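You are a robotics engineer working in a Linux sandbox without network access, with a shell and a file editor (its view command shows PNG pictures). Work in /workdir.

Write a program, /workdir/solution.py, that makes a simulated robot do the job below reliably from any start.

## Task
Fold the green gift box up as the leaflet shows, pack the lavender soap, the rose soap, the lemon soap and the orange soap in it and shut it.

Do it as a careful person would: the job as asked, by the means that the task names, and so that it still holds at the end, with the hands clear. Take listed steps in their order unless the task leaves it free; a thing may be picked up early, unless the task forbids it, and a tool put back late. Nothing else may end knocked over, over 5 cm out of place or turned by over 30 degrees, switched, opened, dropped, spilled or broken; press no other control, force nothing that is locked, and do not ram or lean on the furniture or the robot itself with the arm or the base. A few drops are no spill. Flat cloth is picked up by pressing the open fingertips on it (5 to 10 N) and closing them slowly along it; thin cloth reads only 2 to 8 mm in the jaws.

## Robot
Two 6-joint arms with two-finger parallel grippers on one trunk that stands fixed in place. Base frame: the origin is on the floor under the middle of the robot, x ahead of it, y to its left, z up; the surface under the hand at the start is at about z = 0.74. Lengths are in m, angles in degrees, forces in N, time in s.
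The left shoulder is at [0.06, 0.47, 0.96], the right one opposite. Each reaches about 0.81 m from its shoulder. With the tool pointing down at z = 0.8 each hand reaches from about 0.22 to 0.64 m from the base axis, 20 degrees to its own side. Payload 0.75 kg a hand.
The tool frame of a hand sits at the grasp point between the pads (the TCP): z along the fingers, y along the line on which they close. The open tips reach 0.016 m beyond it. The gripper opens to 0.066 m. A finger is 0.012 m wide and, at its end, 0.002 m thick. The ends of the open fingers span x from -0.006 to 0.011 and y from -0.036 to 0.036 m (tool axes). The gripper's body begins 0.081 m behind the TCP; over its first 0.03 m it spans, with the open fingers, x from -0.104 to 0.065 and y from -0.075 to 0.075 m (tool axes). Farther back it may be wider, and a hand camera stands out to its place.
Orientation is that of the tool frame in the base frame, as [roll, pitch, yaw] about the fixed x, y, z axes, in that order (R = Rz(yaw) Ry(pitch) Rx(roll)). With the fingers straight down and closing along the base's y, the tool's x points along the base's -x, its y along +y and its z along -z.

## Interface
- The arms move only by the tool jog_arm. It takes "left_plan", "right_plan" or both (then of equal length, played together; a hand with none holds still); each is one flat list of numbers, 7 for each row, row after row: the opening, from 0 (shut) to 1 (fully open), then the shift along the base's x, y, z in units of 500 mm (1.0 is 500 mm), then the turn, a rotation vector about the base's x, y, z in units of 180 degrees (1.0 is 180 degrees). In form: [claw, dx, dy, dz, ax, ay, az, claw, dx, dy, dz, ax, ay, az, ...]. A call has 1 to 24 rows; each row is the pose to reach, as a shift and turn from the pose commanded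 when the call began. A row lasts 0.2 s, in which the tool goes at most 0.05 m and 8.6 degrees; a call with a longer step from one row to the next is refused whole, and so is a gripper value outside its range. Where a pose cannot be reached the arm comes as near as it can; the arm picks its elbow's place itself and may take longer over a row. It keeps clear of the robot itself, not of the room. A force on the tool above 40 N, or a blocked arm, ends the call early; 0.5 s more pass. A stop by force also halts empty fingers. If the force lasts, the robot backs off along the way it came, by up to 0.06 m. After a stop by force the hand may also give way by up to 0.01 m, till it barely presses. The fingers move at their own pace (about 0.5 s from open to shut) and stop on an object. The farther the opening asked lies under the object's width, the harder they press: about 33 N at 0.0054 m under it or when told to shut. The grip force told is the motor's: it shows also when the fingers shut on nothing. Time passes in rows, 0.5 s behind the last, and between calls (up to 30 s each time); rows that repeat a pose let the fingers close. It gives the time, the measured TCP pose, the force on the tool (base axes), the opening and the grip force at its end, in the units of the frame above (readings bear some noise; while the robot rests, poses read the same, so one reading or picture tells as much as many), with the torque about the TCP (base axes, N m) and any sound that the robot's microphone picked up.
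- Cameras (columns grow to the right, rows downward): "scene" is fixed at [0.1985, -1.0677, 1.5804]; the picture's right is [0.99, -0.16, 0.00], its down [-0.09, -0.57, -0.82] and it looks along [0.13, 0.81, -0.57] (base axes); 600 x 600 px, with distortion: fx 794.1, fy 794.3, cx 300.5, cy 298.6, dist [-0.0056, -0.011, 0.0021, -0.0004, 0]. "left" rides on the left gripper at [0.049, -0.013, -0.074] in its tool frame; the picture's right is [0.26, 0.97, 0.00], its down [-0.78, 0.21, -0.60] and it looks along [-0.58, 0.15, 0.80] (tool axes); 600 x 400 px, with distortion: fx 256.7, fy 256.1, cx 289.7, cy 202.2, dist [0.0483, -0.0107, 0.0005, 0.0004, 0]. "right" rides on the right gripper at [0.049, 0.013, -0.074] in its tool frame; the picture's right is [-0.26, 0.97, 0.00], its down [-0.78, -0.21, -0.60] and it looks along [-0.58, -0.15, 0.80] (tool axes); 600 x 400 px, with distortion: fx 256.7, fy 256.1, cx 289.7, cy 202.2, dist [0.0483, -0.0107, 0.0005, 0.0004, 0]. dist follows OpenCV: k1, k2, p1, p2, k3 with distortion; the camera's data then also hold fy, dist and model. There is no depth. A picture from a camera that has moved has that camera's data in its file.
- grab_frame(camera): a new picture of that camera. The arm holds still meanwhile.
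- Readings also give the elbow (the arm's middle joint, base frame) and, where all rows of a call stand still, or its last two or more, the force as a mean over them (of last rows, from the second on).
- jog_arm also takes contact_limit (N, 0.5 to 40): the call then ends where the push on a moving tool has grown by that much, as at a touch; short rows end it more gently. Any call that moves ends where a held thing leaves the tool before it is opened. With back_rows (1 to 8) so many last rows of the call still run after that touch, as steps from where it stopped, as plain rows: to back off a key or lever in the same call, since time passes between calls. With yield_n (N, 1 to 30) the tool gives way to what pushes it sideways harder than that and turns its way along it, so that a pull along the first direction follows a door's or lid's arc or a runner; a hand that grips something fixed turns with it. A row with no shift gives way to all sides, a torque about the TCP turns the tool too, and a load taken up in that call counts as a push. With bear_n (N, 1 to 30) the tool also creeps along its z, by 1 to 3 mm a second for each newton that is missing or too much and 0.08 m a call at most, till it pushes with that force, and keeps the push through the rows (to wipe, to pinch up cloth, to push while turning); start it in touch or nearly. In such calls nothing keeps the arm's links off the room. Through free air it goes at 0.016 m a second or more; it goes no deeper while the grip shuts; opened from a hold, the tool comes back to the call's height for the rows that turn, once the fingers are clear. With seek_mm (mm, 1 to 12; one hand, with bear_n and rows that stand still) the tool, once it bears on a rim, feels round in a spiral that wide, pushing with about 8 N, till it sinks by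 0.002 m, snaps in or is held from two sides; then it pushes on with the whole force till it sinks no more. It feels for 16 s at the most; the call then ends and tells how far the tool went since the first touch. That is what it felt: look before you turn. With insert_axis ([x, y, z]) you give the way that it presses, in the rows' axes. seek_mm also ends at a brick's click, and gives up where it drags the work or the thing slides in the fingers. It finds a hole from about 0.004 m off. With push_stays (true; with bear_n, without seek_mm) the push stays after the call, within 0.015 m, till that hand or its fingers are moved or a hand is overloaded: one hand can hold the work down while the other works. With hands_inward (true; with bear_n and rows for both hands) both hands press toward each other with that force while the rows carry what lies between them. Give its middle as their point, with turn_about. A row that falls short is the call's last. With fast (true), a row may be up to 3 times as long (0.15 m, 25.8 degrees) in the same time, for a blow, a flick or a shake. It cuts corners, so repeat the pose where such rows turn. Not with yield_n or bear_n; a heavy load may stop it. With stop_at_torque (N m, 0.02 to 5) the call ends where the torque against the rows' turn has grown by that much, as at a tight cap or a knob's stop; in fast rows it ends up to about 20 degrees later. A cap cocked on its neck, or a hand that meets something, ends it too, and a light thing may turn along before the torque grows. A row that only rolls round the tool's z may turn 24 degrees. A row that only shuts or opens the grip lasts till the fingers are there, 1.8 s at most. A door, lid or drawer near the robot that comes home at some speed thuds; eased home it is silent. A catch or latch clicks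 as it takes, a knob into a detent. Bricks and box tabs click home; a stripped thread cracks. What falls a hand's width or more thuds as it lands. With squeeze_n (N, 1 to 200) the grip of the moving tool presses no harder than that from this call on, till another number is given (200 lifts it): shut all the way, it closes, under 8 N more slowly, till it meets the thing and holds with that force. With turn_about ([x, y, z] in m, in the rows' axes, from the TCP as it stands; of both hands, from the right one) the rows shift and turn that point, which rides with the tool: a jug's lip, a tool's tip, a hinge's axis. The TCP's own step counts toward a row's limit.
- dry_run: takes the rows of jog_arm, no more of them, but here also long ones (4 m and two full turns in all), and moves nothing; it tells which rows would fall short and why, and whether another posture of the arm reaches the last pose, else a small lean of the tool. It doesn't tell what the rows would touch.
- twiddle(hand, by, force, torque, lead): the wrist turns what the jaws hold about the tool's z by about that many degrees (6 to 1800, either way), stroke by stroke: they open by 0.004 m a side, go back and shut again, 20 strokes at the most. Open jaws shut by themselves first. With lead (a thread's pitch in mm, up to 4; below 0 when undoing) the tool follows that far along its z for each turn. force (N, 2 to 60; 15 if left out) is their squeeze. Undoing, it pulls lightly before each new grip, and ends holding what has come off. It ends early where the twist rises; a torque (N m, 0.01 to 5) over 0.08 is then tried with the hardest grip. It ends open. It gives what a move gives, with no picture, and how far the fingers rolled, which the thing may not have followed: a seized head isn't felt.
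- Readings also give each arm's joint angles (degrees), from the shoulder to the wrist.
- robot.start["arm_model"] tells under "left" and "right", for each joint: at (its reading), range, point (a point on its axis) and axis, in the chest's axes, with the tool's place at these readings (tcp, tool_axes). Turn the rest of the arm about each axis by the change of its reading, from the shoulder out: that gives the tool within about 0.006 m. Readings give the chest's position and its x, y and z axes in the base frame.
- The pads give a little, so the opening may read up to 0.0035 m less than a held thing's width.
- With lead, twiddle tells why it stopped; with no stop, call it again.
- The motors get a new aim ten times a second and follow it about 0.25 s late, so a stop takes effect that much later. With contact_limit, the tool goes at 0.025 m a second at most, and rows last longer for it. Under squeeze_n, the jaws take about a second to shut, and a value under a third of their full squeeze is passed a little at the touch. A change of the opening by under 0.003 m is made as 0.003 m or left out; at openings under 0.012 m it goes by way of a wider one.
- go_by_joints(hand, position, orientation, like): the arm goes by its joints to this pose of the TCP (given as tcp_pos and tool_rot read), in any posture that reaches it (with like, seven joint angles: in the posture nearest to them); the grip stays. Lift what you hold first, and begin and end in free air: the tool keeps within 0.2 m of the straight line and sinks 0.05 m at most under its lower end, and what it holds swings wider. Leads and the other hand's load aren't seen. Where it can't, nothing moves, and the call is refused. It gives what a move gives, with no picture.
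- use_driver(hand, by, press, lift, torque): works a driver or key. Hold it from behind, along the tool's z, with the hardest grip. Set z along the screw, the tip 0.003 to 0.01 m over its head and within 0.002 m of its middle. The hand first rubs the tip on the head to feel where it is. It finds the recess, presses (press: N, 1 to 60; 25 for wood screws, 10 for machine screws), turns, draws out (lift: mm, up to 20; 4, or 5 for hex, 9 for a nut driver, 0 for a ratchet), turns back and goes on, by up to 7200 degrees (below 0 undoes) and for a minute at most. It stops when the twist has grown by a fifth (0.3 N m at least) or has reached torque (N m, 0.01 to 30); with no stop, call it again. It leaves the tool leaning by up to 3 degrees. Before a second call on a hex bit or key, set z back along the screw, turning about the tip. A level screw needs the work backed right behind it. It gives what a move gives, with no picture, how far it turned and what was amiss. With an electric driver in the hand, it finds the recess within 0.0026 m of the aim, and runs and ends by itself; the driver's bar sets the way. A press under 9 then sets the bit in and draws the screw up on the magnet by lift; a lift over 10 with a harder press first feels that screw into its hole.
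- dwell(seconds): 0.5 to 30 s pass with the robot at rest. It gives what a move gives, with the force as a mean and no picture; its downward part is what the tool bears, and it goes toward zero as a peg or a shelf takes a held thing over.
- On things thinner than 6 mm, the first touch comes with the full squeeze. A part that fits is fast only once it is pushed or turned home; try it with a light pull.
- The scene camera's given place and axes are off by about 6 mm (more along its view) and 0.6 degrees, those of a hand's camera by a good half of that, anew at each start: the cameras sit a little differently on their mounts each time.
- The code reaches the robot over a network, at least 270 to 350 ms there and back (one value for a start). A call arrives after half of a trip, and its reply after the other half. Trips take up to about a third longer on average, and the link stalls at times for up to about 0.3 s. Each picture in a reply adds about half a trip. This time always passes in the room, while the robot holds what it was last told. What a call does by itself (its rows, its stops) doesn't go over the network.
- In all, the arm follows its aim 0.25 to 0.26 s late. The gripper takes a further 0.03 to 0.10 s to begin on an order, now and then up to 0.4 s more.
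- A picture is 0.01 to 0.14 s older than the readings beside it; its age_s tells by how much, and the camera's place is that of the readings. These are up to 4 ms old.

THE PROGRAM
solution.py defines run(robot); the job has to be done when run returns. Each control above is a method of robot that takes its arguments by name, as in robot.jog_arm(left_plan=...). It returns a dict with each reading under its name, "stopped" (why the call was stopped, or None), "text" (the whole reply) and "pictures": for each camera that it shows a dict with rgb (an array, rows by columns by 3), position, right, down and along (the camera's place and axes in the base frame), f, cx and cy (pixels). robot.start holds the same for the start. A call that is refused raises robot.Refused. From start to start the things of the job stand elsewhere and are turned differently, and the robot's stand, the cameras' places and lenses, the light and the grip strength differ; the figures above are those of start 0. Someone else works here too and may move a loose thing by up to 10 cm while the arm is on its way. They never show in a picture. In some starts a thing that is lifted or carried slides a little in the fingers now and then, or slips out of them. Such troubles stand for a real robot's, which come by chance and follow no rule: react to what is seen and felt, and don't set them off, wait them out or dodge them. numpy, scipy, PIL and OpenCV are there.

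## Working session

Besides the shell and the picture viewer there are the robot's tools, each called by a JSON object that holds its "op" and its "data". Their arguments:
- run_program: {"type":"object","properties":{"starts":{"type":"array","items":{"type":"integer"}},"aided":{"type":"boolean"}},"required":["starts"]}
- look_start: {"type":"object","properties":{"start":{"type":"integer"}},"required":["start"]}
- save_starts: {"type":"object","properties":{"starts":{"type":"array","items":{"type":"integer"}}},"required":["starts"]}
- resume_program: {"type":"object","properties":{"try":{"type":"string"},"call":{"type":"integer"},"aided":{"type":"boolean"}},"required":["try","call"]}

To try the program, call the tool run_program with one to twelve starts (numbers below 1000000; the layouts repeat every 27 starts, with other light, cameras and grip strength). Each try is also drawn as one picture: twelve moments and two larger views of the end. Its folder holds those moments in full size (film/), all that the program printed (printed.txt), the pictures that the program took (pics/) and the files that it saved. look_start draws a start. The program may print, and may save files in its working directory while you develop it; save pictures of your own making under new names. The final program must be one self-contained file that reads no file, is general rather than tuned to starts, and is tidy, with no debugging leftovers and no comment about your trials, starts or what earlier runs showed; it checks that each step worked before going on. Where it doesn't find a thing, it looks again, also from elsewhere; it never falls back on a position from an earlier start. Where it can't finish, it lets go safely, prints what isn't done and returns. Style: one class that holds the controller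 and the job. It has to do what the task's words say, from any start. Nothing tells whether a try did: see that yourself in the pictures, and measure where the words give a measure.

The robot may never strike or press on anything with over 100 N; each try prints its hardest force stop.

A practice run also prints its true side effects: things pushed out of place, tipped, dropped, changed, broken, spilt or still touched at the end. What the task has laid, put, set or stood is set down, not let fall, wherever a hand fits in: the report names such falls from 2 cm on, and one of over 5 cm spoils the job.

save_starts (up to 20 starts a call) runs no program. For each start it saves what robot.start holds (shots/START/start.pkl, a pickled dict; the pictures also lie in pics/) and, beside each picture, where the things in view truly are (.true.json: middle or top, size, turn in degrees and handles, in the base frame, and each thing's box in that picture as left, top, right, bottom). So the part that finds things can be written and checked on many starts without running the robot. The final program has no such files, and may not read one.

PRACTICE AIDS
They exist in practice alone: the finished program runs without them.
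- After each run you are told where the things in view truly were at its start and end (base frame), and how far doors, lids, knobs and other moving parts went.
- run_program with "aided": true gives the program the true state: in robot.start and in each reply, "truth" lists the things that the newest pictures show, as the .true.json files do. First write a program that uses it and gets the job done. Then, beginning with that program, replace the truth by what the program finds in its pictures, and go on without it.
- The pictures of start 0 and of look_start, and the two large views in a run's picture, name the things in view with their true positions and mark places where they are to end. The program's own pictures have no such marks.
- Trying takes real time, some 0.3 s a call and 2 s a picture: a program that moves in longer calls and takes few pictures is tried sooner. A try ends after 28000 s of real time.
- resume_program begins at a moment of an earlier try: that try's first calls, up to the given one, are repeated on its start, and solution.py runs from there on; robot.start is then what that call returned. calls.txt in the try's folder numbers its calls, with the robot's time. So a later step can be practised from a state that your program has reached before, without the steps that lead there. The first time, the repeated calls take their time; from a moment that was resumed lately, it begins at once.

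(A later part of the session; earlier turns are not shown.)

```bash
cd /workdir; for s in 3 14; do echo "#### $s"; awk '/^== 7 /{f=1} /^== saved 8/{f=0} f' runs/060_start$s/log.txt | cut -c1-190 | head -64; done
```

```text
#### 3
== 7 fold the inner wall down
LOOK 29 r 400,-1,12 err 2,5,1 mis .07 fw=52/52 wt=28/30 iw=4/2 ls=81/80 lfe=84/84 lbe=88/88 rs=83/82 rfe=86/87 rbe=91/90 
LOOK 30 l 401,0,12 err 4,6,0 mis .01 fw=51/52 wt=28/30 iw=4/2 ls=81/80 lfe=82/84 lbe=88/88 rs=82/82 rfe=86/87 rbe=91/90 
   closed L 16,33,31 lag 6,5,-4 d -10,-5,-1 lbe=82 iw=1 wt=30 ls=84 fw=52 rbe=74 rfe=89 rs=92 lfe=85 
   rolled R -39,27 lag 1,3,5 d -10,-5,-1 iw=56 wt=72 ls=87 fw=90 lfe=93 
   (36.0,1.9) R -31,20 lag 1,-1,2 d -11,-5,-1 iw=69 
   (28.2,2.5) R -27,14 lag 2,0,-1 d -10,-2,-1 iw=78 wt=79 rbe=79 
   (22.1,0.9) R -21,15 lag 2,0,2 d -11,1,-1 iw=97 wt=69 rbe=85 lfe=90 
   (13.3,3.5) R -16,16 lag 0,2,2 d -11,2,-1 iw=106 
   (8.5,19.1) R -13,16 lag 0,4,1 d -11,1,-1 iw=110 
   (8.5,19.3) R -12,16 lag 0,4,4 d -11,0,0 b=2 
LOOK 31 l 396,2,12 err 5,4,0 mis .03 fw=90/90 wt=68/70 iw=112/110 ls=86/88 lfe=85/90 lbe=88/83 rs=91/91 rfe=86/90 rbe=91/85 
   pressed L -52,-66,54 lag 3,4,-1 d -6,-3,-1  
   leftit L -53,-65,53 lag 2,5,-2 d -6,-3,-1 iw=95 wt=74 b=0 rs=89 
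   leant R 63,-41,49 lag 1,1,2 d -6,-3,-1 iw=93 
   leant L -28,-94,48 lag 2,1,1 d -6,-2,-1 iw=88 wt=78 rfe=91 
   16 R 62,-39,49 lag 1,3,2 d -5,-2,-1  
   18 R 62,-39,49 lag 1,3,2 F 22,33 d -5,-2,-1  
   20 R 62,-40,48 lag 1,3,1 F 25,35 d -5,-2,-1 iw=85 
LOOK 32 lr 395,3,11 err 2,3,0 mis .03/.07/.02/.14/.14 fw=54/54 wt=45/49 iw=69/64 ls=85/84 lfe=85/84 lbe=83/83 rs=85/89 rfe=86/86 rbe=86/85 
LOOK 33 r 394,5,11 err 2,5,0 mis .07 fw=54/54 wt=44/49 iw=68/64 ls=85/84 lfe=85/84 lbe=83/83 rs=85/84 rfe=86/86 rbe=85/85 
LOOK 34 l 395,5,11 err 3,5,0 mis .02 fw=54/54 wt=44/49 iw=68/64 ls=86/84 lfe=84/84 lbe=83/83 rs=83/84 rfe=86/86 rbe=85/85 
   closed L -5,36,30 lag -6,9,-4 d -2,-4,0 lbe=70 iw=64 wt=49 ls=92 fw=52 rbe=81 rfe=86 rs=86 
   rolled R -36,24 lag 2,-2,1 d 0,-4,0 lbe=72 iw=80 wt=57 fw=86 rfe=89 
   (37.1,0.9) R -33,21 lag 2,0,3 d 0,-3,0 iw=86 
   (28.6,1.6) R -26,17 lag 3,-1,3 d 1,-3,1 iw=96 wt=60 fw=89 
   (20.4,2.7) R -20,15 lag 3,0,2 d 1,-1,2 lbe=75 iw=102 wt=64 
   (13.3,2.1) R -15,15 lag 2,1,2 d 1,0,2 iw=108 wt=68 
   (8.5,18.6) R -11,16 lag 0,3,1 d 0,-1,1 iw=111 
   (8.5,17.6) R -11,15 lag 0,3,4 d 1,-2,1 lbe=72 b=2 rs=88 
LOOK 35 l 400,6,11 err 3,3,0 mis .02 fw=91/90 wt=68/69 iw=112/111 ls=91/92 lfe=84/90 lbe=83/72 rs=84/88 rfe=86/90 rbe=85/79 
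   pressed L -56,-67,54 lag 2,4,-2 d -2,-3,-1 b=0 
   leftit L -56,-67,54 lag 2,4,-1 d -2,-2,-1 iw=108 wt=70 
   leant R 59,-39,49 lag 1,3,1 d -2,-2,-1  
   leant L -35,-95,49 lag -1,0,2 d -2,-2,-1 ls=88 
   16 R 59,-38,49 lag 1,4,1 d -2,-2,-1  
   18 R 59,-39,49 lag 1,4,1 d -2,-2,-1 fw=90 
   20 R 60,-39,49 lag 1,4,1 d -2,-2,-1  
LOOK 36 lr 401,7,11 err 3,3,0 mis .02/.08/.03/.15/.15 fw=89/90 wt=90/70 iw=90/106 ls=89/88 lfe=85/90 lbe=73/72 rs=89/88 rfe=86/90 rbe=80/79 
   leant R 61,-42,50 lag 2,1,2 d -3,-3,0 iw=105 
   leant L -35,-92,50 lag -1,2,3 d -3,-3,0  
   16 R 62,-42,50 lag 3,1,2 d -3,-3,-1  
   18 R 61,-41,49 lag 3,2,2 d -3,-3,-1  
   20 R 62,-41,50 lag 4,2,3 d -3,-3,-1  
LOOK 37 lr 403,9,9 err 3,3,1 mis .02/.09/.04/.15/.15 fw=89/90 wt=90/70 iw=90/105 ls=89/88 lfe=85/90 lbe=71/72 rs=90/88 rfe=85/90 rbe=79/79 
   leant R 60,-41,50 lag 2,2,2 d -2,-3,0  
   leant L -35,-91,50 lag 0,3,3 d -2,-3,0 iw=102 
   16 R 60,-39,49 lag 2,3,1 d -2,-3,0  
   18 R 61,-39,50 lag 3,3,2 d -2,-3,0 rfe=91 
   20 R 59,-39,50 lag 2,4,2 F 32,33 d -2,-2,0  
LOOK 38 lr 404,11,8 err 3,4,1 mis .04/.07/.02/.13/.13 fw=53/54 wt=46/49 iw=68/64 ls=85/84 lfe=85/84 lbe=71/72 rs=86/88 rfe=85/86 rbe=79/79 
FAILED fold the inner wall down
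#### 14
== 7 fold the inner wall down
LOOK 26 r 405,-3,13 err 0,1,0 mis .07 fw=52/51 wt=29/33 iw=4/1 ls=85/84 lfe=86/87 lbe=89/89 rs=83/82 rfe=86/87 rbe=90/90 
LOOK 27 l 406,-3,13 err 1,1,0 mis .01 fw=51/51 wt=29/33 iw=4/1 ls=90/84 lfe=86/87 lbe=89/89 rs=83/82 rfe=85/87 rbe=90/90 
   closed L 2,26,30 lag 1,3,-4 d -1,-1,0 fw=51 rs=92 ls=92 wt=33 rfe=89 iw=1 lfe=89 rbe=82 lbe=84 
   rolled R -37,28 lag 2,1,5 d -1,-1,0 fw=90 wt=70 iw=58 rbe=85 lbe=87 
   (36.6,0.9) R -31,20 lag 2,-2,2 d 0,-1,0 wt=74 iw=68 
   (28.1,1.5) R -24,16 lag 2,-2,2 d 0,2,0 ls=89 wt=84 iw=71 
   (20.8,3.1) R -19,18 lag 2,-1,5 d 0,5,1 wt=75 iw=90 rbe=89 lbe=90 
   (14.2,3.5) R -14,16 lag 2,-1,3 d 0,6,1 rs=90 wt=70 iw=104 
   (8.3,32.7) R -12,16 lag 1,4,2 d 0,7,1 iw=111 
   (8.6,9.9) R -11,17 lag 1,3,4 d -1,6,1 b=2 
LOOK 28 l 407,-2,13 err 3,-4,0 mis .03 fw=92/90 wt=68/70 iw=112/111 ls=91/89 lfe=86/90 lbe=89/89 rs=86/90 rfe=85/90 rbe=90/90 
   pressed L -61,-75,54 lag -1,2,-1 d -1,4,0 b=0 
   leftit L -61,-74,54 lag -1,3,-1 d -2,4,0 iw=108 
   leant R 59,-47,51 lag 2,3,3 d -2,4,0  
   leant L -35,-101,49 lag 1,0,2 d -1,4,0 rfe=90 
   16 R 59,-46,50 lag 2,4,3 d -1,4,0  
   18 R 59,-46,50 lag 2,4,3 d -1,5,0  
   20 R 60,-46,51 lag 3,4,4 F 24,38 d -1,5,0  
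LOOK 29 lr 407,2,12 err 1,-1,0 mis .02/.12/.07/.15/.15 fw=90/90 wt=90/70 iw=90/106 ls=89/88 lfe=86/90 lbe=89/89 rs=89/88 rfe=86/90 rbe=90/90 
   leant R 60,-47,51 lag 4,1,3 d -1,1,0 iw=106 
   leant L -37,-98,50 lag 0,0,2 d -1,1,0  
   16 R 60,-46,50 lag 4,1,3 d -1,1,0 lfe=91 
   18 R 60,-45,50 lag 4,2,3 d -1,1,0  
   20 R 60,-45,50 lag 4,2,3 F 27,34 d -1,1,0  
LOOK 30 lr 408,3,12 err 2,0,0 mis .02/.12/.07/.15/.15 fw=90/90 wt=90/70 iw=90/105 ls=88/88 lfe=86/90 lbe=88/89 rs=90/88 rfe=86/90 rbe=90/90 
   leant R 60,-47,50 lag 3,-1,3 d -2,1,0  
   leant L -35,-95,50 lag 2,3,3 d -1,1,0 iw=103 
   16 R 60,-46,50 lag 4,1,3 d -1,1,0  
   18 R 60,-46,50 lag 4,1,3 d -1,1,0  
   20 R 61,-46,50 lag 4,1,3 F 28,33 d -1,2,0  
LOOK 31 lr 410,5,11 err 2,0,0 mis .04/.02/.02/.14/.14 fw=53/52 wt=44/44 iw=66/65 ls=86/86 lfe=86/87 lbe=89/89 rs=84/88 rfe=85/85 rbe=90/90 
LOOK 32 r 409,8,11 err 1,2,0 mis .06 fw=53/52 wt=44/44 iw=66/65 ls=86/86 lfe=86/87 lbe=89/89 rs=83/82 rfe=85/85 rbe=89/90 
LOOK 33 l 409,7,11 err 1,1,0 mis .02 fw=54/52 wt=46/44 iw=67/65 ls=90/86 lfe=86/87 lbe=89/89 rs=81/82 rfe=85/85 rbe=89/90 
   closed L -12,34,30 lag -8,10,-4 d 4,0,0 fw=52 rs=82 ls=92 wt=44 rfe=87 iw=65 lfe=89 rbe=84 lbe=73 
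Trying to fold the inner wall down: stopped in row 2 (right hand): the held thing left the tool; the commanded pose is now the measured one
RECOVER t 796.8 1189:tuck_front|1149:roll_front|281:go|275:move
FAILED fold the inner wall down
```

```bash
cd /workdir; for s in 0 9 26; do echo "#### $s"; awk '/^== 7 /{f=1} /^== saved 8/{f=0} f' runs/060_start$s/log.txt | grep -v LOOK | cut -c1-150 | head -44; done; for s in 5 7 13; do echo "#### 058 $s"; awk '/^== 7 /{f=1} /^== saved 8/{f=0} f' runs/058_start$s/log.txt | grep -v LOOK | cut -c1-150 | tail -16; done
```

```text
#### 0
== 7 fold the inner wall down
   closed L 7,25,31 lag 2,4,-3 d -5,2,0 lbe=84 iw=10 wt=30 lfe=89 fw=51 rfe=89 rs=92 ls=92 rbe=84 
   rolled R -40,27 lag 2,3,5 d -5,2,0 iw=59 wt=71 fw=90 
   (36.8,0.8) R -33,20 lag 1,0,2 d -5,2,0 iw=70 rbe=86 
   (27.6,2.0) R -23,12 lag 1,-3,-2 d -4,2,1 lbe=87 iw=81 wt=79 
   (22.2,4.2) R -21,12 lag 1,-1,-1 d -4,4,0 iw=88 
   (13.8,4.3) R -15,13 lag 1,0,0 d -4,5,0 lbe=89 iw=106 wt=69 rbe=89 
   (8.4,20.3) R -9,16 lag -1,1,2 d -5,4,0 iw=111 
   (8.4,20.5) R -9,15 lag 0,1,3 d -4,3,0  
   pressed L -61,-70,54 lag -1,4,-2 d -3,2,1  
   leftit L -60,-70,54 lag -1,4,-1 d -3,2,0 iw=66 wt=74 rs=88 ls=88 
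   leant R 58,-46,45 lag 0,2,-2 d -3,2,0 wt=94 
   leant L -36,-98,50 lag -1,0,3 d -3,2,0 iw=62 wt=96 
   16 R 59,-46,46 lag 1,2,-1 d -3,2,0  
   18 R 59,-46,45 lag 1,1,-2 d -3,2,0  
   20 R 59,-46,45 lag 1,2,-2 F 25,34 d -3,2,0  
   closed L -6,28,30 lag -8,7,-4 d -2,2,1 lbe=75 wt=53 fw=52 ls=92 rbe=84 
   rolled R -34,24 lag 1,-3,1 d -1,3,1 lbe=77 iw=80 wt=60 fw=85 
   (37.4,0.9) R -32,24 lag 2,-1,6 d 0,4,1 iw=83 fw=87 
   (29.6,0.1) R -27,12 lag -2,0,-2 d 0,5,2 iw=92 wt=67 fw=89 
   (20.8,1.6) R -21,14 lag -1,1,1 d 1,5,2 lbe=79 iw=100 wt=69 
   (15.6,0.5) R -17,17 lag -1,2,4 d 1,6,2 iw=106 
   (8.4,24.5) R -13,21 lag -1,5,6 d 1,5,2 iw=110 wt=71 b=2 
   (8.4,24.5) R -7,15 lag 0,0,-1 d 5,1,0 lbe=73 wt=73 
   pressed L -57,-72,54 lag 1,3,-2 d -4,2,0 iw=108 b=0 
      HEARD jog_arm {'heard': 'click, click'}
   leftit L -57,-71,52 lag 1,5,-3 d -4,3,0 iw=89 wt=90 
   leant R 61,-48,47 lag 1,0,0 d -4,3,0 iw=86 wt=94 
#### 9
== 7 fold the inner wall down
   closed L 8,27,30 lag 3,3,-4 d -5,-1,0 ls=92 lfe=89 lbe=84 fw=52 wt=31 iw=1 rs=92 rfe=89 rbe=84 
   rolled R -39,26 lag 1,2,3 d -5,-2,0 fw=90 wt=71 iw=58 
   (36.9,1.0) R -33,18 lag 1,0,0 d -4,0,0 wt=76 iw=68 
   (27.3,1.1) R -26,14 lag 0,0,-1 d -5,3,0 lbe=86 wt=86 iw=71 rbe=88 
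   (20.7,2.8) R -20,14 lag 1,0,1 d -4,4,1 ls=90 wt=76 iw=91 
   (14.4,4.9) R -15,13 lag 0,0,-1 d -5,3,0 wt=69 iw=105 rs=90 
   (8.7,14.2) R -8,13 lag -1,0,-2 d -5,0,0 wt=72 iw=108 rbe=85 
   (8.7,13.7) R -8,13 lag 0,0,3 d -4,0,0  
   pressed L -58,-69,54 lag 0,3,-1 d -4,0,0  
      HEARD jog_arm {'heard': 'click, click'}
   leftit L -58,-68,53 lag -1,5,-3 d -4,0,0 wt=80 iw=99 
   leant R 61,-44,46 lag 1,2,-1 d -4,0,-1 wt=90 iw=89 
#### 26
== 7 fold the inner wall down
   closed L -4,26,31 lag 2,3,-3 d 6,-1,1 lbe=84 rbe=83 rfe=89 ls=92 rs=92 iw=1 wt=32 fw=51 lfe=89 
   rolled R -40,28 lag 2,3,6 d 6,-1,1 iw=55 wt=72 fw=90 
   (36.3,3.3) R -32,20 lag 0,0,2 d 6,-1,1 iw=69 
   (28.1,1.7) R -27,14 lag 1,0,0 d 7,1,1 lbe=87 rbe=88 iw=78 wt=79 
   (20.4,1.7) R -20,14 lag 1,0,1 d 7,3,1 lbe=90 rbe=90 iw=96 wt=73 
   (16.3,1.1) R -16,13 lag 0,1,0 d 7,3,1 rs=90 iw=103 wt=70 
   (8.5,19.0) R -11,14 lag -1,3,-1 d 7,3,1 ls=90 iw=111 
   (8.9,8.8) R -11,10 lag 0,3,2 d 7,2,1  
   pressed L -68,-72,56 lag -1,2,0 d 5,2,0 iw=106 wt=74 
      HEARD jog_arm {'heard': 'click, click'}
   leftit L -68,-71,55 lag -1,3,0 d 5,2,0 iw=98 wt=81 
   leant R 52,-45,47 lag 2,2,0 d 5,2,0 iw=89 wt=90 
#### 058 5
   closed L -2,29,32 lag 2,2,-3 d 4,-4,0 ls=92 lbe=85 fw=51 lfe=89 wt=24 rs=92 rbe=85 iw=15 rfe=89 
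   rolled R -39,33 lag 4,2,7 d 4,-4,0 fw=90 wt=69 iw=53 
   (43.4,1.3) R -39,28 lag 3,2,6 d 4,-4,0 iw=57 
   (36.2,1.4) R -32,19 lag 2,-1,1 d 4,-4,0 wt=74 rbe=87 iw=69 
   (28.1,1.9) R -26,14 lag 2,-1,0 d 4,-1,0 wt=84 iw=72 
   (22.3,1.4) R -21,13 lag 1,0,0 d 4,1,0 ls=90 lbe=88 wt=74 iw=93 
   (15.7,1.7) R -15,12 lag 0,0,-1 d 3,0,0 wt=70 iw=104 
   (8.8,10.3) R -9,15 lag 1,1,1 d 4,-3,1 lbe=85 iw=110 tilt 1
   (8.8,10.1) R -8,13 lag 0,1,3 d 4,-3,0  tilt 1
   8 L -63,-65,54 lag 3,4,-1 d 4,-3,-1  tilt 1
   12 L -63,-62,51 lag 2,6,-4 d 4,-3,-1  tilt 1
   16 L -63,-62,51 lag 3,6,-4 d 4,-3,-1  
   19 L -63,-62,51 lag 3,7,-5 d 5,-3,-1  
      HEARD jog_arm {'heard': 'click, click'}
   opened R 42,-69,20 lag 0,-1,-2 d 5,-3,-1 wt=80 rs=90 iw=99 
   leftit L -63,-61,49 lag 3,8,-6 d 5,-3,-1  
#### 058 7
   closed L 1,33,31 lag 2,3,-3 d 0,-8,-1 iw=1 rfe=89 wt=32 fw=51 lbe=85 rs=92 lfe=89 rbe=85 ls=92 
   rolled R -40,33 lag 4,2,7 d 1,-8,-1 iw=49 wt=72 fw=90 
   (43.2,0.4) R -39,28 lag 2,2,5 d 1,-8,-1 iw=54 
   (36.6,1.4) R -32,20 lag 2,-1,2 d 1,-8,-1 iw=65 wt=76 lbe=87 rbe=87 
   (28.0,1.9) R -25,15 lag 2,-1,1 d 1,-5,-1 wt=89 
   (22.0,1.7) R -20,13 lag 1,-1,0 d 1,-4,0 iw=88 wt=78 
   (14.4,5.6) R -15,13 lag 1,0,0 d 1,-3,-1 iw=105 wt=69 lbe=90 rbe=90 
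   (8.4,20.0) R -11,14 lag -1,2,0 d 0,-3,-1 iw=111 
   (8.4,20.0) R -10,14 lag -1,2,4 d 0,-3,0  tilt 1
   8 L -60,-65,55 lag 3,2,0 d 2,-5,-1 ls=90 tilt 2
   12 L -60,-64,55 lag 3,3,-1 d 2,-5,-1  tilt 2
   16 L -59,-63,54 lag 3,4,-2 d 2,-5,-1 iw=105 wt=76 
   19 L -59,-62,53 lag 3,5,-2 d 2,-5,-1 iw=101 wt=80 
      HEARD jog_arm {'heard': 'click, click'}
   opened R 44,-68,19 lag -1,-1,-3 d 2,-5,-1 iw=98 wt=82 
   leftit L -59,-62,53 lag 3,5,-2 d 2,-5,-1  
#### 058 13
   closed L 17,17,31 lag 7,4,-3 d -9,9,1 rbe=75 lbe=82 iw=1 rs=92 ls=85 wt=33 rfe=89 fw=51 lfe=85 
   rolled R -39,34 lag 4,1,8 d -10,9,1 iw=48 ls=87 wt=72 fw=90 lfe=94 
   (41.6,1.3) R -37,23 lag 1,0,1 d -10,9,1 iw=59 
   (36.8,2.5) R -30,17 lag 0,-2,-1 d -10,9,1 iw=68 wt=76 
   (27.8,3.7) R -23,15 lag 4,-4,1 d -8,11,2 rbe=80 iw=77 wt=80 rfe=92 
   (20.8,2.5) R -19,10 lag 1,-2,-3 d -8,15,1 rbe=88 iw=94 wt=75 rfe=90 lfe=91 
   (15.2,1.6) R -14,10 lag 0,-1,-3 d -8,15,1 iw=104 wt=70 
   (8.4,19.4) R -10,11 lag 0,2,-3 d -8,15,1 iw=111 tilt 1
   (8.4,19.6) R -9,11 lag 1,1,4 d -7,14,2  
   8 L -51,-79,55 lag 7,3,0 d -5,12,1 iw=108 wt=73 tilt 1
   12 L -53,-76,50 lag 6,6,-5 d -5,13,1  tilt 1
   16 L -53,-75,50 lag 6,6,-6 d -5,13,1  tilt 1
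   19 L -51,-75,50 lag 7,7,-5 d -5,13,1 iw=104 wt=76 
      HEARD jog_arm {'heard': 'click, click'}
   opened R 48,-89,19 lag 0,-1,-3 d -5,13,2 iw=98 wt=81 
   leftit L -52,-74,49 lag 7,8,-7 d -5,13,2  
```

```bash
cd /workdir; for s in 0 9 26 24; do echo "#### $s"; awk '/^== 8 /{f=1} /^== saved 9/{f=0} f' runs/060_start$s/log.txt | cut -c1-170 | head -22; done; for s in 5 7 13 19 24; do echo "#### 058 $s"; awk '/^== 8 /{f=1} /^== saved 9/{f=0} f' runs/058_start$s/log.txt | cut -c1-150 | head -16; done
```

```text
#### 0
== 8 fold the back wall up
LOOK 33 r 415,-6,6 err 4,-3,0 mis .02 lbe=76/73 rbe=84/83 
   ('grip',8.4) R 4,-76,19 lag 1,0,-5 d -4,3,0  
LOOK 34 lr 399,98,7 err 5,-3,0 mis .02 lbe=72/73 rbe=83/83 
LOOK 35 l 398,98,7 err 4,-3,0 mis .01 lbe=74/73 rbe=83/83 
   ('grip',8.4) L 3,-76,20 lag 0,7,-2 d -3,11,0 iw=88 wt=92 
Trying to fold the back wall up: stopped in row 24 (left hand): the force on the tool passed its limit at 42 N (the readings are from after the stop); the commanded pose 
RECOVER t 821.8 1217:raise_back|765:steer|281:go|275:move
LOOK 36 lr 390,165,9 err 5,-4,0 mis .03/.23/.03 bw=15/1 l=0/20 lbe=76/77 rbe=82/83 
LOOK 37 l 390,165,10 err 5,-3,0 mis .01 bw=14/1 l=0/20 lbe=76/77 rbe=83/83 
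   ('grip',8.4) L -1,-76,4 lag -5,12,-18 d -4,16,0 l=20 lbe=77 iw=98 wt=82 ls=89 
LOOK 38 lr 398,111,8 err 5,-4,-1 mis .03 bw=15/1 l=0/20 lbe=75/77 rbe=82/83 
LOOK 39 l 399,111,9 err 6,-4,0 mis .01 bw=15/1 l=0/20 lbe=75/77 rbe=81/83 
   ('grip',8.4) L 4,-77,12 lag 0,7,-10 d -5,11,0  
Trying to fold the back wall up: stopped in row 22 (left hand): the force on the tool passed its limit at 41 N (the readings are from after the stop); the commanded pose 
RECOVER t 890.6 1217:raise_back|765:steer|281:go|275:move
LOOK 40 lr 402,126,11 err 6,-5,-1 mis .03/.03/.03 bw=31/15 l=0/22 lbe=82/85 rbe=83/86 
#### 9
== 8 fold the back wall up
LOOK 29 r 409,4,5 err 6,1,0 mis .02 lbe=86/87 rbe=87/85 
   ('grip',8.4) R 7,-73,21 lag 1,-1,-3 d -6,0,0 wt=94 iw=87 
LOOK 30 lr 399,99,7 err 6,0,0 mis .02 lbe=86/87 rbe=85/85 
LOOK 31 l 399,98,7 err 6,-1,0 mis .01 lbe=85/87 rbe=84/85 
   ('grip',8.7) L 8,-75,26 lag 1,4,4 d -5,7,0  
   rolled L 11,110,154 lag -8,-4,13 d -12,15,2 lbe=90 bw=90 l=4 b=94 rbe=90 
   held L 8,108,150 lag -12,-6,10 d -16,15,2 lbe=110 rbe=110 
LOOK 32 lr 398,-136,9 err 7,1,0 mis .03/.03/.03 b=40/40 bw=40/41 lbe=86/88 rbe=87/89 
#### 26
== 8 fold the back wall up
LOOK 33 r 410,3,11 err -5,-2,0 mis .02 lbe=88/89 rbe=89/89 
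   ('grip',8.5) R -5,-73,19 lag 1,-2,-5 d 5,-1,0 iw=87 wt=93 
LOOK 34 lr 395,98,8 err -5,-1,0 mis .02 lbe=88/89 rbe=88/89 
LOOK 35 l 395,98,7 err -5,-1,-1 mis .01 lbe=89/89 rbe=88/89 
   ('grip',8.5) L -4,-74,26 lag 1,5,4 d 5,8,1 b=2 
   rolled L -2,110,155 lag -6,-6,14 d 4,14,3 bw=90 l=3 b=94 
   held L -3,108,153 lag -9,-6,12 d 1,15,2 lbe=111 rbe=111 
LOOK 36 lr 395,-137,9 err -7,-1,0 mis .03/.18/.03 b=40/40 bw=40/41 lbe=88/88 rbe=88/88 
#### 24
== 8 fold the back wall up
LOOK 35 r 415,1,4 err 2,1,0 mis .02 lbe=75/72 rbe=85/83 
   ('grip',8.6) R 2,-73,21 lag 1,0,-2 d -2,1,0  
LOOK 36 lr 398,100,8 err 3,0,0 mis .02 lbe=72/72 rbe=83/83 
LOOK 37 l 398,100,8 err 3,0,0 mis .01 lbe=72/72 rbe=83/83 
   ('grip',8.6) L 5,-73,20 lag 1,8,-2 d -3,10,0 iw=90 wt=91 b=2 
Trying to fold the back wall up: stopped in row 1 (left hand): the force on the tool passed its limit at 40 N (the readings are from after the stop); the commanded pose i
RECOVER t 821.4 1217:raise_back|765:steer|281:go|275:move
BAD 38 lr 387,103,6 err 21,-128,-5 mis .44/.46/.49 b=38/0 bw=34/1 l=0/16 lbe=72/76 rbe=83/83 
LOOK 39 lr 369,231,11 err 3,0,0 mis .11/.03/.03 bw=12/1 l=0/16 lbe=75/76 rbe=83/83 
LOOK 40 l 369,231,11 err 2,0,0 mis .01 bw=12/1 l=0/16 lbe=75/76 rbe=83/83 
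   ('grip',8.5) L -6,-73,5 lag -8,16,-17 d -4,17,1 lbe=76 l=16 iw=100 ls=89 wt=80 b=0 
LOOK 41 lr 400,113,8 err 3,0,0 mis .02 bw=13/1 l=0/16 lbe=75/76 rbe=82/83 
LOOK 42 l 401,114,9 err 3,1,0 mis .01 bw=13/1 l=0/16 lbe=75/76 rbe=84/83 
   ('grip',8.5) L 2,-74,12 lag -1,6,-10 d -4,8,0  
Trying to fold the back wall up: stopped in row 23 (left hand): the force on the tool passed its limit at 40 N (the readings are from after the stop); the commanded pose 
RECOVER t 890.3 1217:raise_back|765:steer|281:go|275:move
LOOK 43 lr 391,141,8 err 1,4,0 mis .09/.05/.05 bw=40/24 l=0/18 lbe=85/88 rbe=85/88 
#### 058 5
== 8 fold the back wall up
LOOK 28 l 393,103,6 err -6,1,0 mis .01 lbe=84/85 rbe=87/87 
   ('grip',8.6) L -4,-72,33 lag 1,-1,11 d 5,-2,0  
   held L -3,8,154 lag -6,-2,6 d 1,92,2 lbe=89 bw=85 rbe=89 iw=101 tilt 85
LOOK 29 lr 394,104,5 err -7,1,0 mis .02/.02/.02 bw=36/37 lbe=87/88 rbe=88/89 
#### 058 7
== 8 fold the back wall up
LOOK 28 l 394,99,9 err -2,5,0 mis .01 lbe=87/89 rbe=90/90 
   ('grip',8.6) L 0,-68,33 lag 0,-3,11 d 1,-7,0  
   held L 0,18,154 lag -7,-3,6 d -3,81,1 bw=84 tilt 84
LOOK 29 lr 394,99,9 err -2,5,1 mis .02/.02/.02 bw=36/37 lbe=88/88 rbe=88/89 
#### 058 13
== 8 fold the back wall up
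LOOK 31 l 396,95,12 err 9,-12,-1 mis .01 lbe=81/82 rbe=88/88 
   ('grip',8.4) L 6,-87,31 lag 2,-1,9 d -6,14,1  tilt 1
   held L 9,-2,154 lag -6,2,6 d -7,106,4 bw=85 lbe=89 iw=101 tilt 85
LOOK 32 lr 397,96,11 err 8,-12,-1 mis .02/.02/.02 bw=37/37 lbe=85/86 rbe=88/89 
#### 058 19
== 8 fold the back wall up
LOOK 32 l 394,97,11 err -9,3,0 mis .01 lbe=86/88 rbe=88/87 
   ('grip',8.7) L -9,-69,30 lag -1,-2,9 d 9,-5,0  tilt 1
   held L -9,14,153 lag -11,-4,5 d 1,84,1 bw=84 rbe=89 tilt 84
LOOK 33 lr 395,96,10 err -9,4,1 mis .02/.02/.02 bw=36/36 lbe=88/89 rbe=88/89 
#### 058 24
== 8 fold the back wall up
LOOK 33 l 399,92,12 err 5,1,0 mis .01 lbe=85/87 rbe=88/89 
   ('grip',8.7) L 4,-73,32 lag -2,-4,10 d -5,-3,0  tilt 1
   held L 5,10,153 lag -6,-3,5 d -6,88,2 bw=84 lbe=89 tilt 84
LOOK 34 lr 397,90,12 err 3,1,0 mis .02/.02/.02 bw=36/37 lbe=86/87 rbe=88/88 
```

```bash
cd /workdir; awk '/^== 11 /{f=1} f' runs/060_start26/log.txt | cut -c1-170 | head -70; echo; echo '#### 9'; awk '/^== 11 /{f=1} /^== saved 12/{f=0} f' runs/060_start9/log.txt | cut -c1-170 | head -40
```

```text
== 11 fold the lid flap
LOOK 49 r 436,-177,7 err -6,-1,0 mis .04 b=41/42 bw=40/42 lbe=88/88 llw=95/94 rbe=87/88 rlw=104/101 
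   ('grip',8.5) R -6,-24,113 lag 0,-2,-4 d 6,1,0 llw=94 iw=93 
LOOK 50 lr 390,-139,8 err -7,1,0 mis .03/.03 b=42/43 bw=43/43 lbe=88/88 llw=95/94 rbe=87/88 rlw=104/101 
LOOK 51 l 391,-139,8 err -7,-1,0 mis .02 b=42/42 bw=43/42 lbe=88/88 llw=95/94 rbe=87/88 rlw=103/101 
   preload L 25,13 lag -2,-14,14 d 6,0,0  
LOOK 52 l 390,-138,8 err -7,-1,0 mis .02 b=42/42 bw=43/42 lbe=88/88 llw=95/94 rbe=87/88 rlw=103/101 
   preload L 26,11 lag -1,-13,12 d 6,0,0  
LOOK 53 l 390,-139,8 err -7,-1,0 mis .02 b=42/42 bw=43/42 lbe=88/88 llw=95/94 rbe=87/88 rlw=103/101 
   preload L 24,10 lag 0,-15,12 d 6,0,0  
LOOK 54 l 390,-138,8 err -6,-1,0 mis .02 b=42/42 bw=43/42 lbe=88/88 llw=95/94 rbe=87/88 rlw=103/101 
   preload L 21,10 lag 1,-17,12 d 6,0,0  
Trying to fold the lid flap: the lid flap does not come off the table
RECOVER t 1133.7 1232:fold_on_lid|1020:fold_over|1003:pry
LOOK 55 lr 389,-138,8 err -7,1,0 mis .04/.08/.03/.18/.03/.03 b=42/42 bw=42/42 lbe=88/88 llw=96/94 rbe=87/88 rlw=103/101 
LOOK 56 l 389,-142,8 err -6,0,0 mis .02 b=42/42 bw=42/42 lbe=88/88 llw=96/94 rbe=87/88 rlw=102/101 
Trying to fold the lid flap: stopped in row 4 (left hand): the force on the tool passed its limit at 40 N (the readings are from after the stop); the commanded pose is no
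RECOVER t 1170.6 1232:fold_on_lid|1020:fold_over|982:pry|281:go
LOOK 57 lr 387,-140,8 err -8,2,0 mis .08/.08/.02/.06/.03/.25 b=41/42 bw=39/42 lf=17/0 lbe=89/88 llw=96/94 rbe=88/88 rlw=101/101 
LOOK 58 l 391,-144,8 err -7,-1,0 mis .02 b=40/41 bw=40/41 lf=8/0 lbe=89/88 llw=96/94 rbe=88/88 rlw=101/101 
Trying to fold the lid flap: stopped in row 3 (left hand): the force on the tool passed its limit at 54 N (the readings are from after the stop); the commanded pose is no
RECOVER t 1209.5 1232:fold_on_lid|1025:fold_over|281:go|275:move
LOOK 59 lr 390,-141,8 err -8,2,0 mis .08/.08/.03/.06/.03/.03 b=41/41 bw=38/41 lf=18/0 lbe=88/88 llw=96/94 rbe=88/88 rlw=100/101 
LOOK 60 l 390,-144,8 err -8,-1,0 mis .02 b=39/41 bw=39/41 lf=9/0 lbe=88/88 llw=96/94 rbe=88/88 rlw=101/101 
Trying to fold the lid flap: stopped in row 4 (left hand): the force on the tool passed its limit at 44 N (the readings are from after the stop); the commanded pose is no
RECOVER t 1245.4 1232:fold_on_lid|1025:fold_over|281:go|275:move
FAILED fold the lid flap

#### 9
== 11 fold the lid flap
LOOK 45 r 438,-176,7 err 8,4,0 mis .04 b=41/42 bw=41/42 lbe=87/87 llw=99/98 rbe=89/88 rlw=106/103 
   ('grip',8.4) R 8,-23,113 lag 0,-2,-3 d -8,-1,0 iw=92 llw=98 
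LOOK 46 lr 394,-139,8 err 8,3,0 mis .03/.03 b=43/43 bw=43/44 lbe=87/87 llw=99/98 rbe=88/88 rlw=106/103 
LOOK 47 l 395,-140,8 err 8,1,0 mis .02 b=43/43 bw=43/43 lbe=87/87 llw=99/98 rbe=88/88 rlw=104/103 
   preload L 26,13 lag -1,-13,15 d -8,0,0  
LOOK 48 l 394,-139,8 err 7,1,0 mis .02 b=43/43 bw=43/43 lbe=87/87 llw=99/98 rbe=88/88 rlw=104/103 
   preload L 21,12 lag 1,-18,14 d -7,1,0  
LOOK 49 l 394,-137,8 err 8,2,1 mis .02 b=43/43 bw=43/43 lbe=87/87 llw=99/98 rbe=88/88 rlw=104/103 
   preload L 18,12 lag 2,-21,14 d -8,0,-1  
LOOK 50 l 394,-138,8 err 8,1,1 mis .02 b=43/43 bw=43/43 lbe=87/87 llw=99/98 rbe=88/88 rlw=104/103 
   preload L 39,3 lag 5,-1,3 d -8,-1,-1  
   4 L 36,7 lag 6,-1,4 d -8,-3,-1 lf=7 
   8 L 33,12 lag 7,-2,5 d -9,-4,-1 lf=14 
   12 L 33,15 lag 7,-2,4 d -9,-4,-1 lf=19 
   16 L 31,19 lag 7,-3,4 d -9,-5,-1 lf=25 
   19 L 24,25 lag 5,-7,6 d -9,-5,-1 lf=7 
LOOK 51 l 392,-145,8 err 8,2,0 mis .02 b=43/42 bw=43/42 lf=7/7 lbe=87/87 llw=99/98 rbe=88/88 rlw=104/103 
   under L 38,0 lag 4,9,0 d -8,-1,0  
   up L 13,17 lag 13,16,-5 d -8,-1,-1 lf=57 
   arc L 4,21 lag 14,16,-4 d -8,-1,-1 lf=80 
LOOK 52 l 393,-145,7 err 9,2,0 mis .03/.02/.02 b=43/42 bw=43/42 lf=42/42 lbe=87/87 llw=99/98 rbe=88/88 rlw=105/103 
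LOOK 53 lr 392,-145,7 err 9,3,0 mis .03 b=41/42 bw=42/42 lf=41/42 lbe=87/87 llw=100/98 rbe=88/88 rlw=107/103 
```

```bash
cd /workdir; echo '#### 9'; awk '/^== 16 /{f=1} f' runs/060_start9/log.txt | cut -c1-170 | head -48; echo '#### 0'; awk '/^== 16 /{f=1} f' runs/060_start0/log.txt | cut -c1-170 | head -40; grep LOOK runs/060_start9/log.txt | sed -n '42,62p' | tail -6 | cut -c1-150
```

```text
#### 9
== 16 shut the lid
   (60,2,112,55) L 171,126 lag 6,17,-11 d -8,-6,1  
   (80,4,100) L 114,131 lag 10,16,-14 d -8,3,0 bw=75 l=3 
   (88,4,42) L 103,73 lag 9,24,-15 d -8,3,0 lbe=88 rbe=89 
   (90,20,42) L 87,71 lag 10,23,-15 d -8,3,0 bw=86 
   (90,40,42) L 77,64 lag 14,26,-16 d -7,1,-1 lbe=91 bw=91 l=12 rbe=91 
   (90,52,42) L 70,61 lag 15,26,-14 d -7,0,-2 lbe=101 l=35 rbe=102 
   (90,62,42) L 65,56 lag 15,25,-12 d -7,0,-2 lbe=104 l=63 rbe=104 
   (62,45) R -70,114 lag 0,1,2 d -7,-5,-2 lbe=95 rbe=95 
   (69,50) R -77,94 lag -1,0,2 d -7,-5,-2 lbe=91 l=70 rbe=91 
   (70,80) R -70,82 lag 1,-1,2 d -7,-5,-2 bw=88 l=79 lf=44 
   (70,112) R -57,79 lag 0,1,2 d -7,-3,-2 l=82 
   (76,110) R -60,64 lag 0,1,1 d -7,-3,-2 bw=90 l=86 lf=40 
   (80,105) R -60,58 lag 0,4,6 d -7,-3,-2 l=89 lf=16 
   80 R -41,72 lag 0,1,0 d -6,-11,-2 bw=87 l=82 lf=29 
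   85 R -43,63 lag 0,1,1 d -7,-12,-2 l=87 
   88 R -42,59 lag 1,2,3 d -7,-11,-2  
   2 R -42,58 lag 1,2,2 d -7,-11,-2 l=89 lf=18 
   4 R -42,57 lag 1,2,1 d -7,-11,-2 lf=15 
   6 R -43,55 lag 1,1,0 d -7,-11,-2 lf=9 
   8 R -42,55 lag 1,2,0 d -7,-11,-2 lf=5 
   10 R -42,54 lag 1,1,-1 d -7,-12,-2 l=92 lf=-16 
BAD 64 lr 365,-40,7 err 9,2,0 mis .47/.48/.13/.45 bw=56/51 l=50/56 lf=43/-2 lbe=83/89 llw=101/97 rbe=84/89 rlw=108/102 
BAD 65 lr 365,-40,7 err 9,2,0 mis .47/.30/.13/.45 bw=57/51 l=49/56 lf=40/-2 lbe=83/89 llw=101/97 rbe=84/89 rlw=108/102 
   soaps lav 400,4,8(13,11,2) ros 318,-6,9(6,11,2) lem 402,-52,7(12,7,0) ora 328,-61,7(10,7,1)
BAD 66 lr 365,-42,7 err 10,1,1 mis .21/.23/.08/.59 bw=50/51 l=56/56 lf=81/-2 lbe=83/89 llw=95/97 rbe=83/89 rlw=105/102 
LOOK 67 lr 365,-42,7 err 10,1,1 mis .21/.22/.08/.59 bw=50/51 l=56/56 lf=76/-2 lbe=83/89 llw=94/97 rbe=83/89 rlw=105/102 
   soaps lav 400,4,8(13,11,2) ros 318,-6,9(6,11,2) lem 402,-52,7(12,7,0) ora 328,-61,7(10,7,1)
   (60,2,112,55) L 174,125 lag -1,19,-12 d -10,2,0 bw=51 l=56 lf=-2 
   (80,4,100) L 117,128 lag 4,19,-16 d -10,2,0  
   (88,4,42) L 105,73 lag 2,26,-15 d -10,2,0  
   (90,20,42) L 91,69 lag 3,27,-17 d -10,2,0 bw=60 l=61 
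   (90,40,42) L 78,71 lag 8,27,-9 d -7,-1,-1 bw=68 
   (90,52,42) L 67,70 lag 7,23,-6 d -7,-1,-1 bw=78 llw=100 l=58 
   (90,62,42) L 59,68 lag 7,20,-2 d -7,-1,-1 bw=83 llw=102 l=61 
   (62,45) R -71,114 lag 1,0,2 d -7,0,-1 bw=86 llw=98 l=77 
   (69,50) R -76,93 lag 0,1,1 d -7,0,-1 l=80 
   (70,80) R -70,83 lag 1,1,2 d -7,0,-1 l=83 
   (70,112) R -57,78 lag 1,1,1 d -7,0,-1  
   (76,110) R -60,63 lag 1,1,1 d -7,0,-1 bw=88 l=88 
   (80,105) R -61,56 lag 1,3,3 d -7,0,-1 l=91 lf=-6 
   80 R -41,72 lag 1,1,0 d -6,-6,-2 l=86 lf=-0 
   85 R -42,62 lag 1,1,0 d -6,-5,-2  
   88 R -43,56 lag 1,1,1 d -6,-5,-2 l=90 
   2 R -43,55 lag 1,0,-1 d -6,-6,-2  
   4 R -43,55 lag 1,1,-1 d -6,-5,-2 lf=-10 
   6 R -43,54 lag 1,1,-2 d -6,-5,-2  
LOOK 68 lr 370,-44,6 err 12,-15,1 mis .48/.49/.11/.05 bw=68/88 l=26/56 lf=44/-2 lbe=83/88 llw=94/97 rbe=83/89 rlw=105/103 
#### 0
== 16 shut the lid
   (60,2,112,55) L 155,141 lag 1,-1,0 d -5,2,0 l=22 
   (80,4,100) L 99,148 lag 0,0,-1 d -5,6,0 l=29 bw=64 
   (88,4,42) L 80,91 lag 1,0,-1 d -5,7,0 l=33 bw=76 lbe=88 rbe=88 
   (90,20,42) L 65,91 lag 0,0,0 d -5,7,0 bw=85 
   (90,40,42) L 52,84 lag 0,-1,0 d -5,7,0 l=42 bw=90 
   (90,52,42) L 45,77 lag 1,0,-1 d -5,7,0 l=52 
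   (90,62,42) L 40,72 lag 1,-1,-1 d -5,7,0 l=62 
   (62,45) R -71,113 lag 0,0,1 d -5,4,0  
   (69,50) R -75,95 lag 1,2,4 d -5,5,0 l=67 
   (70,80) R -71,83 lag 2,0,3 d -5,5,0 l=69 lf=74 
   (70,112) R -59,79 lag 3,-1,3 d -4,4,1 l=72 bw=88 lf=103 
   (76,110) R -63,63 lag 4,-2,0 d -4,4,1 l=79 lf=101 
   (80,105) R -65,53 lag 3,-1,0 d -4,4,1 l=83 lf=96 
   80 R -41,72 lag 0,0,0 d -5,2,0 lf=92 
   85 R -43,61 lag 1,0,-1 d -5,2,0 l=88 
   88 R -43,56 lag 1,0,0 d -5,2,0 l=91 lf=89 
   2 R -44,53 lag 0,0,-3 d -5,2,0  
LOOK 73 lr 358,-39,8 err 7,-3,-1 mis .06/.06/.33/.41 bw=87/88 l=90/94 lf=70/86 lbe=84/89 llw=96/96 rbe=85/90 rlw=108/103 
   soaps lav 392,-2,8(10,-2,0) ros 318,-10,8(7,-1,0) lem 397,-58,8(11,-3,0) ora 325,-67,8(8,-2,0)
== saved 17 t 1540.2 real 1779
ALL DONE
LOOK 57 r 361,-32,9 err 7,3,0 mis .02 bw=40/40 lf=41/42 lbe=85/87 llw=101/98 rbe=85/86 rlw=106/103 
LOOK 58 r 361,-32,9 err 7,3,0 mis .04 bw=40/40 lf=41/42 lbe=85/87 llw=101/98 rbe=85/86 rlw=106/103 
LOOK 59 r 360,-31,8 err 8,3,0 mis .02 bw=40/40 lf=41/42 lbe=83/86 llw=101/98 rbe=85/86 rlw=105/103 
LOOK 60 r 360,-31,8 err 7,3,0 mis .04 bw=40/40 lf=41/42 lbe=83/86 llw=101/98 rbe=85/86 rlw=105/103 
LOOK 61 r 360,-31,8 err 8,3,0 mis .02 bw=40/40 lf=41/42 lbe=83/86 llw=101/98 rbe=84/86 rlw=105/103 
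LOOK 62 r 360,-30,8 err 8,4,0 mis .06 bw=40/40 lf=41/42 lbe=83/86 llw=101/98 rbe=84/86 rlw=105/103 
```

```bash
cd /workdir; ls runs/060_start26 | grep -v pkl; awk '$2>1085 && $2<1215' runs/060_start26/calls.txt | cut -c1-200 | head -90; for r in runs/058_* runs/059_* runs/060_start0; do echo "## $r"; awk '/^== 11 /{f=1} /^== saved 12/{f=0} f' $r/log.txt | grep -v LOOK | cut -c1-90 | head -14; done
```

```text
calls.txt
film
film.png
log.txt
pics
printed.txt
solution.py
498 1090.0 s jog_arm
499 1091.6 s jog_arm
500 1093.4 s jog_arm
501 1097.1 s jog_arm
502 1097.4 s grab_frame
503 1099.5 s jog_arm
504 1101.3 s jog_arm
505 1103.1 s jog_arm
506 1105.0 s jog_arm
507 1106.6 s jog_arm
508 1106.9 s grab_frame
509 1109.0 s jog_arm
510 1110.9 s jog_arm
511 1112.7 s jog_arm
512 1114.5 s jog_arm
513 1116.1 s jog_arm
514 1116.5 s grab_frame
515 1118.6 s jog_arm
516 1120.5 s jog_arm
517 1122.4 s jog_arm
518 1124.2 s jog_arm
519 1125.8 s jog_arm
520 1126.1 s grab_frame
521 1128.2 s jog_arm
522 1130.0 s jog_arm
523 1131.9 s jog_arm
524 1133.7 s jog_arm
525 1134.0 s grab_frame
526 1135.4 s jog_arm
527 1137.4 s jog_arm
528 1139.2 s jog_arm
529 1141.2 s jog_arm
530 1143.0 s jog_arm
531 1145.0 s jog_arm
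532 1147.0 s go_by_joints
533 1148.9 s go_by_joints
534 1150.3 s jog_arm
535 1150.6 s grab_frame
536 1151.2 s grab_frame
537 1158.4 s jog_arm
538 1160.0 s jog_arm
539 1161.8 s jog_arm
540 1163.0 s jog_arm
541 1164.3 s jog_arm
542 1167.9 s jog_arm
543 1168.2 s grab_frame
544 1170.6 s jog_arm
545 1170.9 s grab_frame
546 1172.1 s jog_arm
547 1174.2 s jog_arm
548 1176.0 s jog_arm
549 1178.0 s jog_arm
550 1180.0 s jog_arm
551 1182.0 s jog_arm
552 1183.9 s go_by_joints
553 1185.8 s go_by_joints
554 1187.6 s jog_arm
555 1187.9 s grab_frame
556 1188.4 s grab_frame
557 1196.0 s jog_arm
558 1197.6 s jog_arm
559 1199.5 s jog_arm
560 1200.7 s jog_arm
561 1201.9 s jog_arm
562 1205.5 s jog_arm
563 1205.8 s grab_frame
564 1208.1 s jog_arm
565 1209.5 s jog_arm
566 1209.8 s grab_frame
567 1211.0 s jog_arm
568 1213.0 s jog_arm
569 1214.9 s jog_arm
## runs/058_start13
## runs/058_start19
== 11 fold the lid's flap
   ('grip',2.1) L -12,272,104 lag -2,8,5 d 8,-6,-1 bw=37 llw=87 lf=5 
   rolled L -12,255,83 lag -3,10,1 d 4,4,-1 l=-4 lf=90 tilt 1
## runs/058_start24
## runs/058_start26
## runs/058_start5
== 11 fold the lid's flap
   ('grip',2.0) L -11,283,66 lag -7,6,6 d 5,-3,0 bw=38 llw=89 l=-28 lf=9 
   rolled L -11,264,44 lag -4,9,-1 d 2,6,-1 l=-11 lf=91 
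   ('grip',8.3) R -4,-74,17 lag -1,-2,-5 d 3,0,0 bw=23 iw=103 lf=45 
   ('grip',2.2) L -13,288,40 lag -7,11,0 d 3,-1,-1 l=-15 lf=48 
   rolled L -13,280,33 lag -6,15,15 F 37,11 d 2,1,-1 lf=74 
## runs/058_start7
## runs/059_start0
## runs/059_start14
## runs/059_start20
== 11 fold the lid flap
   preload L 34,1 lag 5,-5,2 d -8,-2,-2 llw=96 
   3 L 33,7 lag 7,-3,4 d -12,-4,-4 lf=10 
   6 L 26,18 lag 10,-9,13 d -14,-7,-4 lf=27 
   under L 37,1 lag 3,8,1 d -3,3,-1 lf=9 
   up L 2,18 lag 3,6,-4 d -5,0,-2 lf=82 
   arc L -10,20 lag 3,4,-5 d -5,0,-2 lf=115 
## runs/059_start24
## runs/059_start3
## runs/059_start9
== 11 fold the lid flap
   preload L 34,1 lag 4,-5,1 d -13,-4,-2 llw=96 rlw=80 
   3 L 32,8 lag 6,-4,5 d -16,-6,-3 lf=11 
   6 L 25,17 lag 8,-9,12 d -17,-10,-4 lf=23 
   under L 38,0 lag 2,8,0 d -10,-1,-2 lf=6 
Trying to fold the lid flap: stopped in row 11 (left hand): the force on the tool passed i
RECOVER t 1462.5 1131:fold_on_lid|919:fold_over|269:move|319:play
   preload L 35,0 lag 2,-4,1 d -13,-3,-2 lf=9 
   3 L 25,15 lag 7,-10,13 d -19,-9,-4 lf=31 
   6 L 13,20 lag 4,-22,16 d -19,-9,-4 lf=54 
   under L 32,0 lag 2,3,1 d -10,0,-1 lf=26 
   up L 0,19 lag 1,5,-2 d -10,0,-1 lf=95 
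   arc L -10,22 lag 2,4,-3 d -10,0,-1 lf=120 
## runs/060_start0
== 11 fold the lid flap
   ('grip',8.4) R 5,-26,116 lag 0,-1,-2 d -5,5,0 llw=96 wt=76 b=42 
   preload L 37,1 lag 5,-2,1 d -5,2,-1 l=11 b=52 
   4 L 34,4 lag 6,-2,1 d -6,-1,-2 lf=6 
   8 L 32,8 lag 6,-4,1 d -6,-2,-2 lf=12 
   12 L 31,12 lag 6,-3,1 d -6,-2,-2 lf=17 
   16 L 31,14 lag 6,-2,-1 d -6,-2,-2 lf=21 
   19 L 29,20 lag 6,-3,1 d -6,-2,-2 lf=29 
   23 L 27,23 lag 6,-2,0 d -6,-2,-2 lf=34 
   under L 37,1 lag 2,8,1 d -3,5,0 lf=12 
   up L 0,19 lag 2,5,-3 d -4,4,0 lf=96 
   arc L -12,22 lag 2,1,-2 d -4,4,0 lf=123 
```

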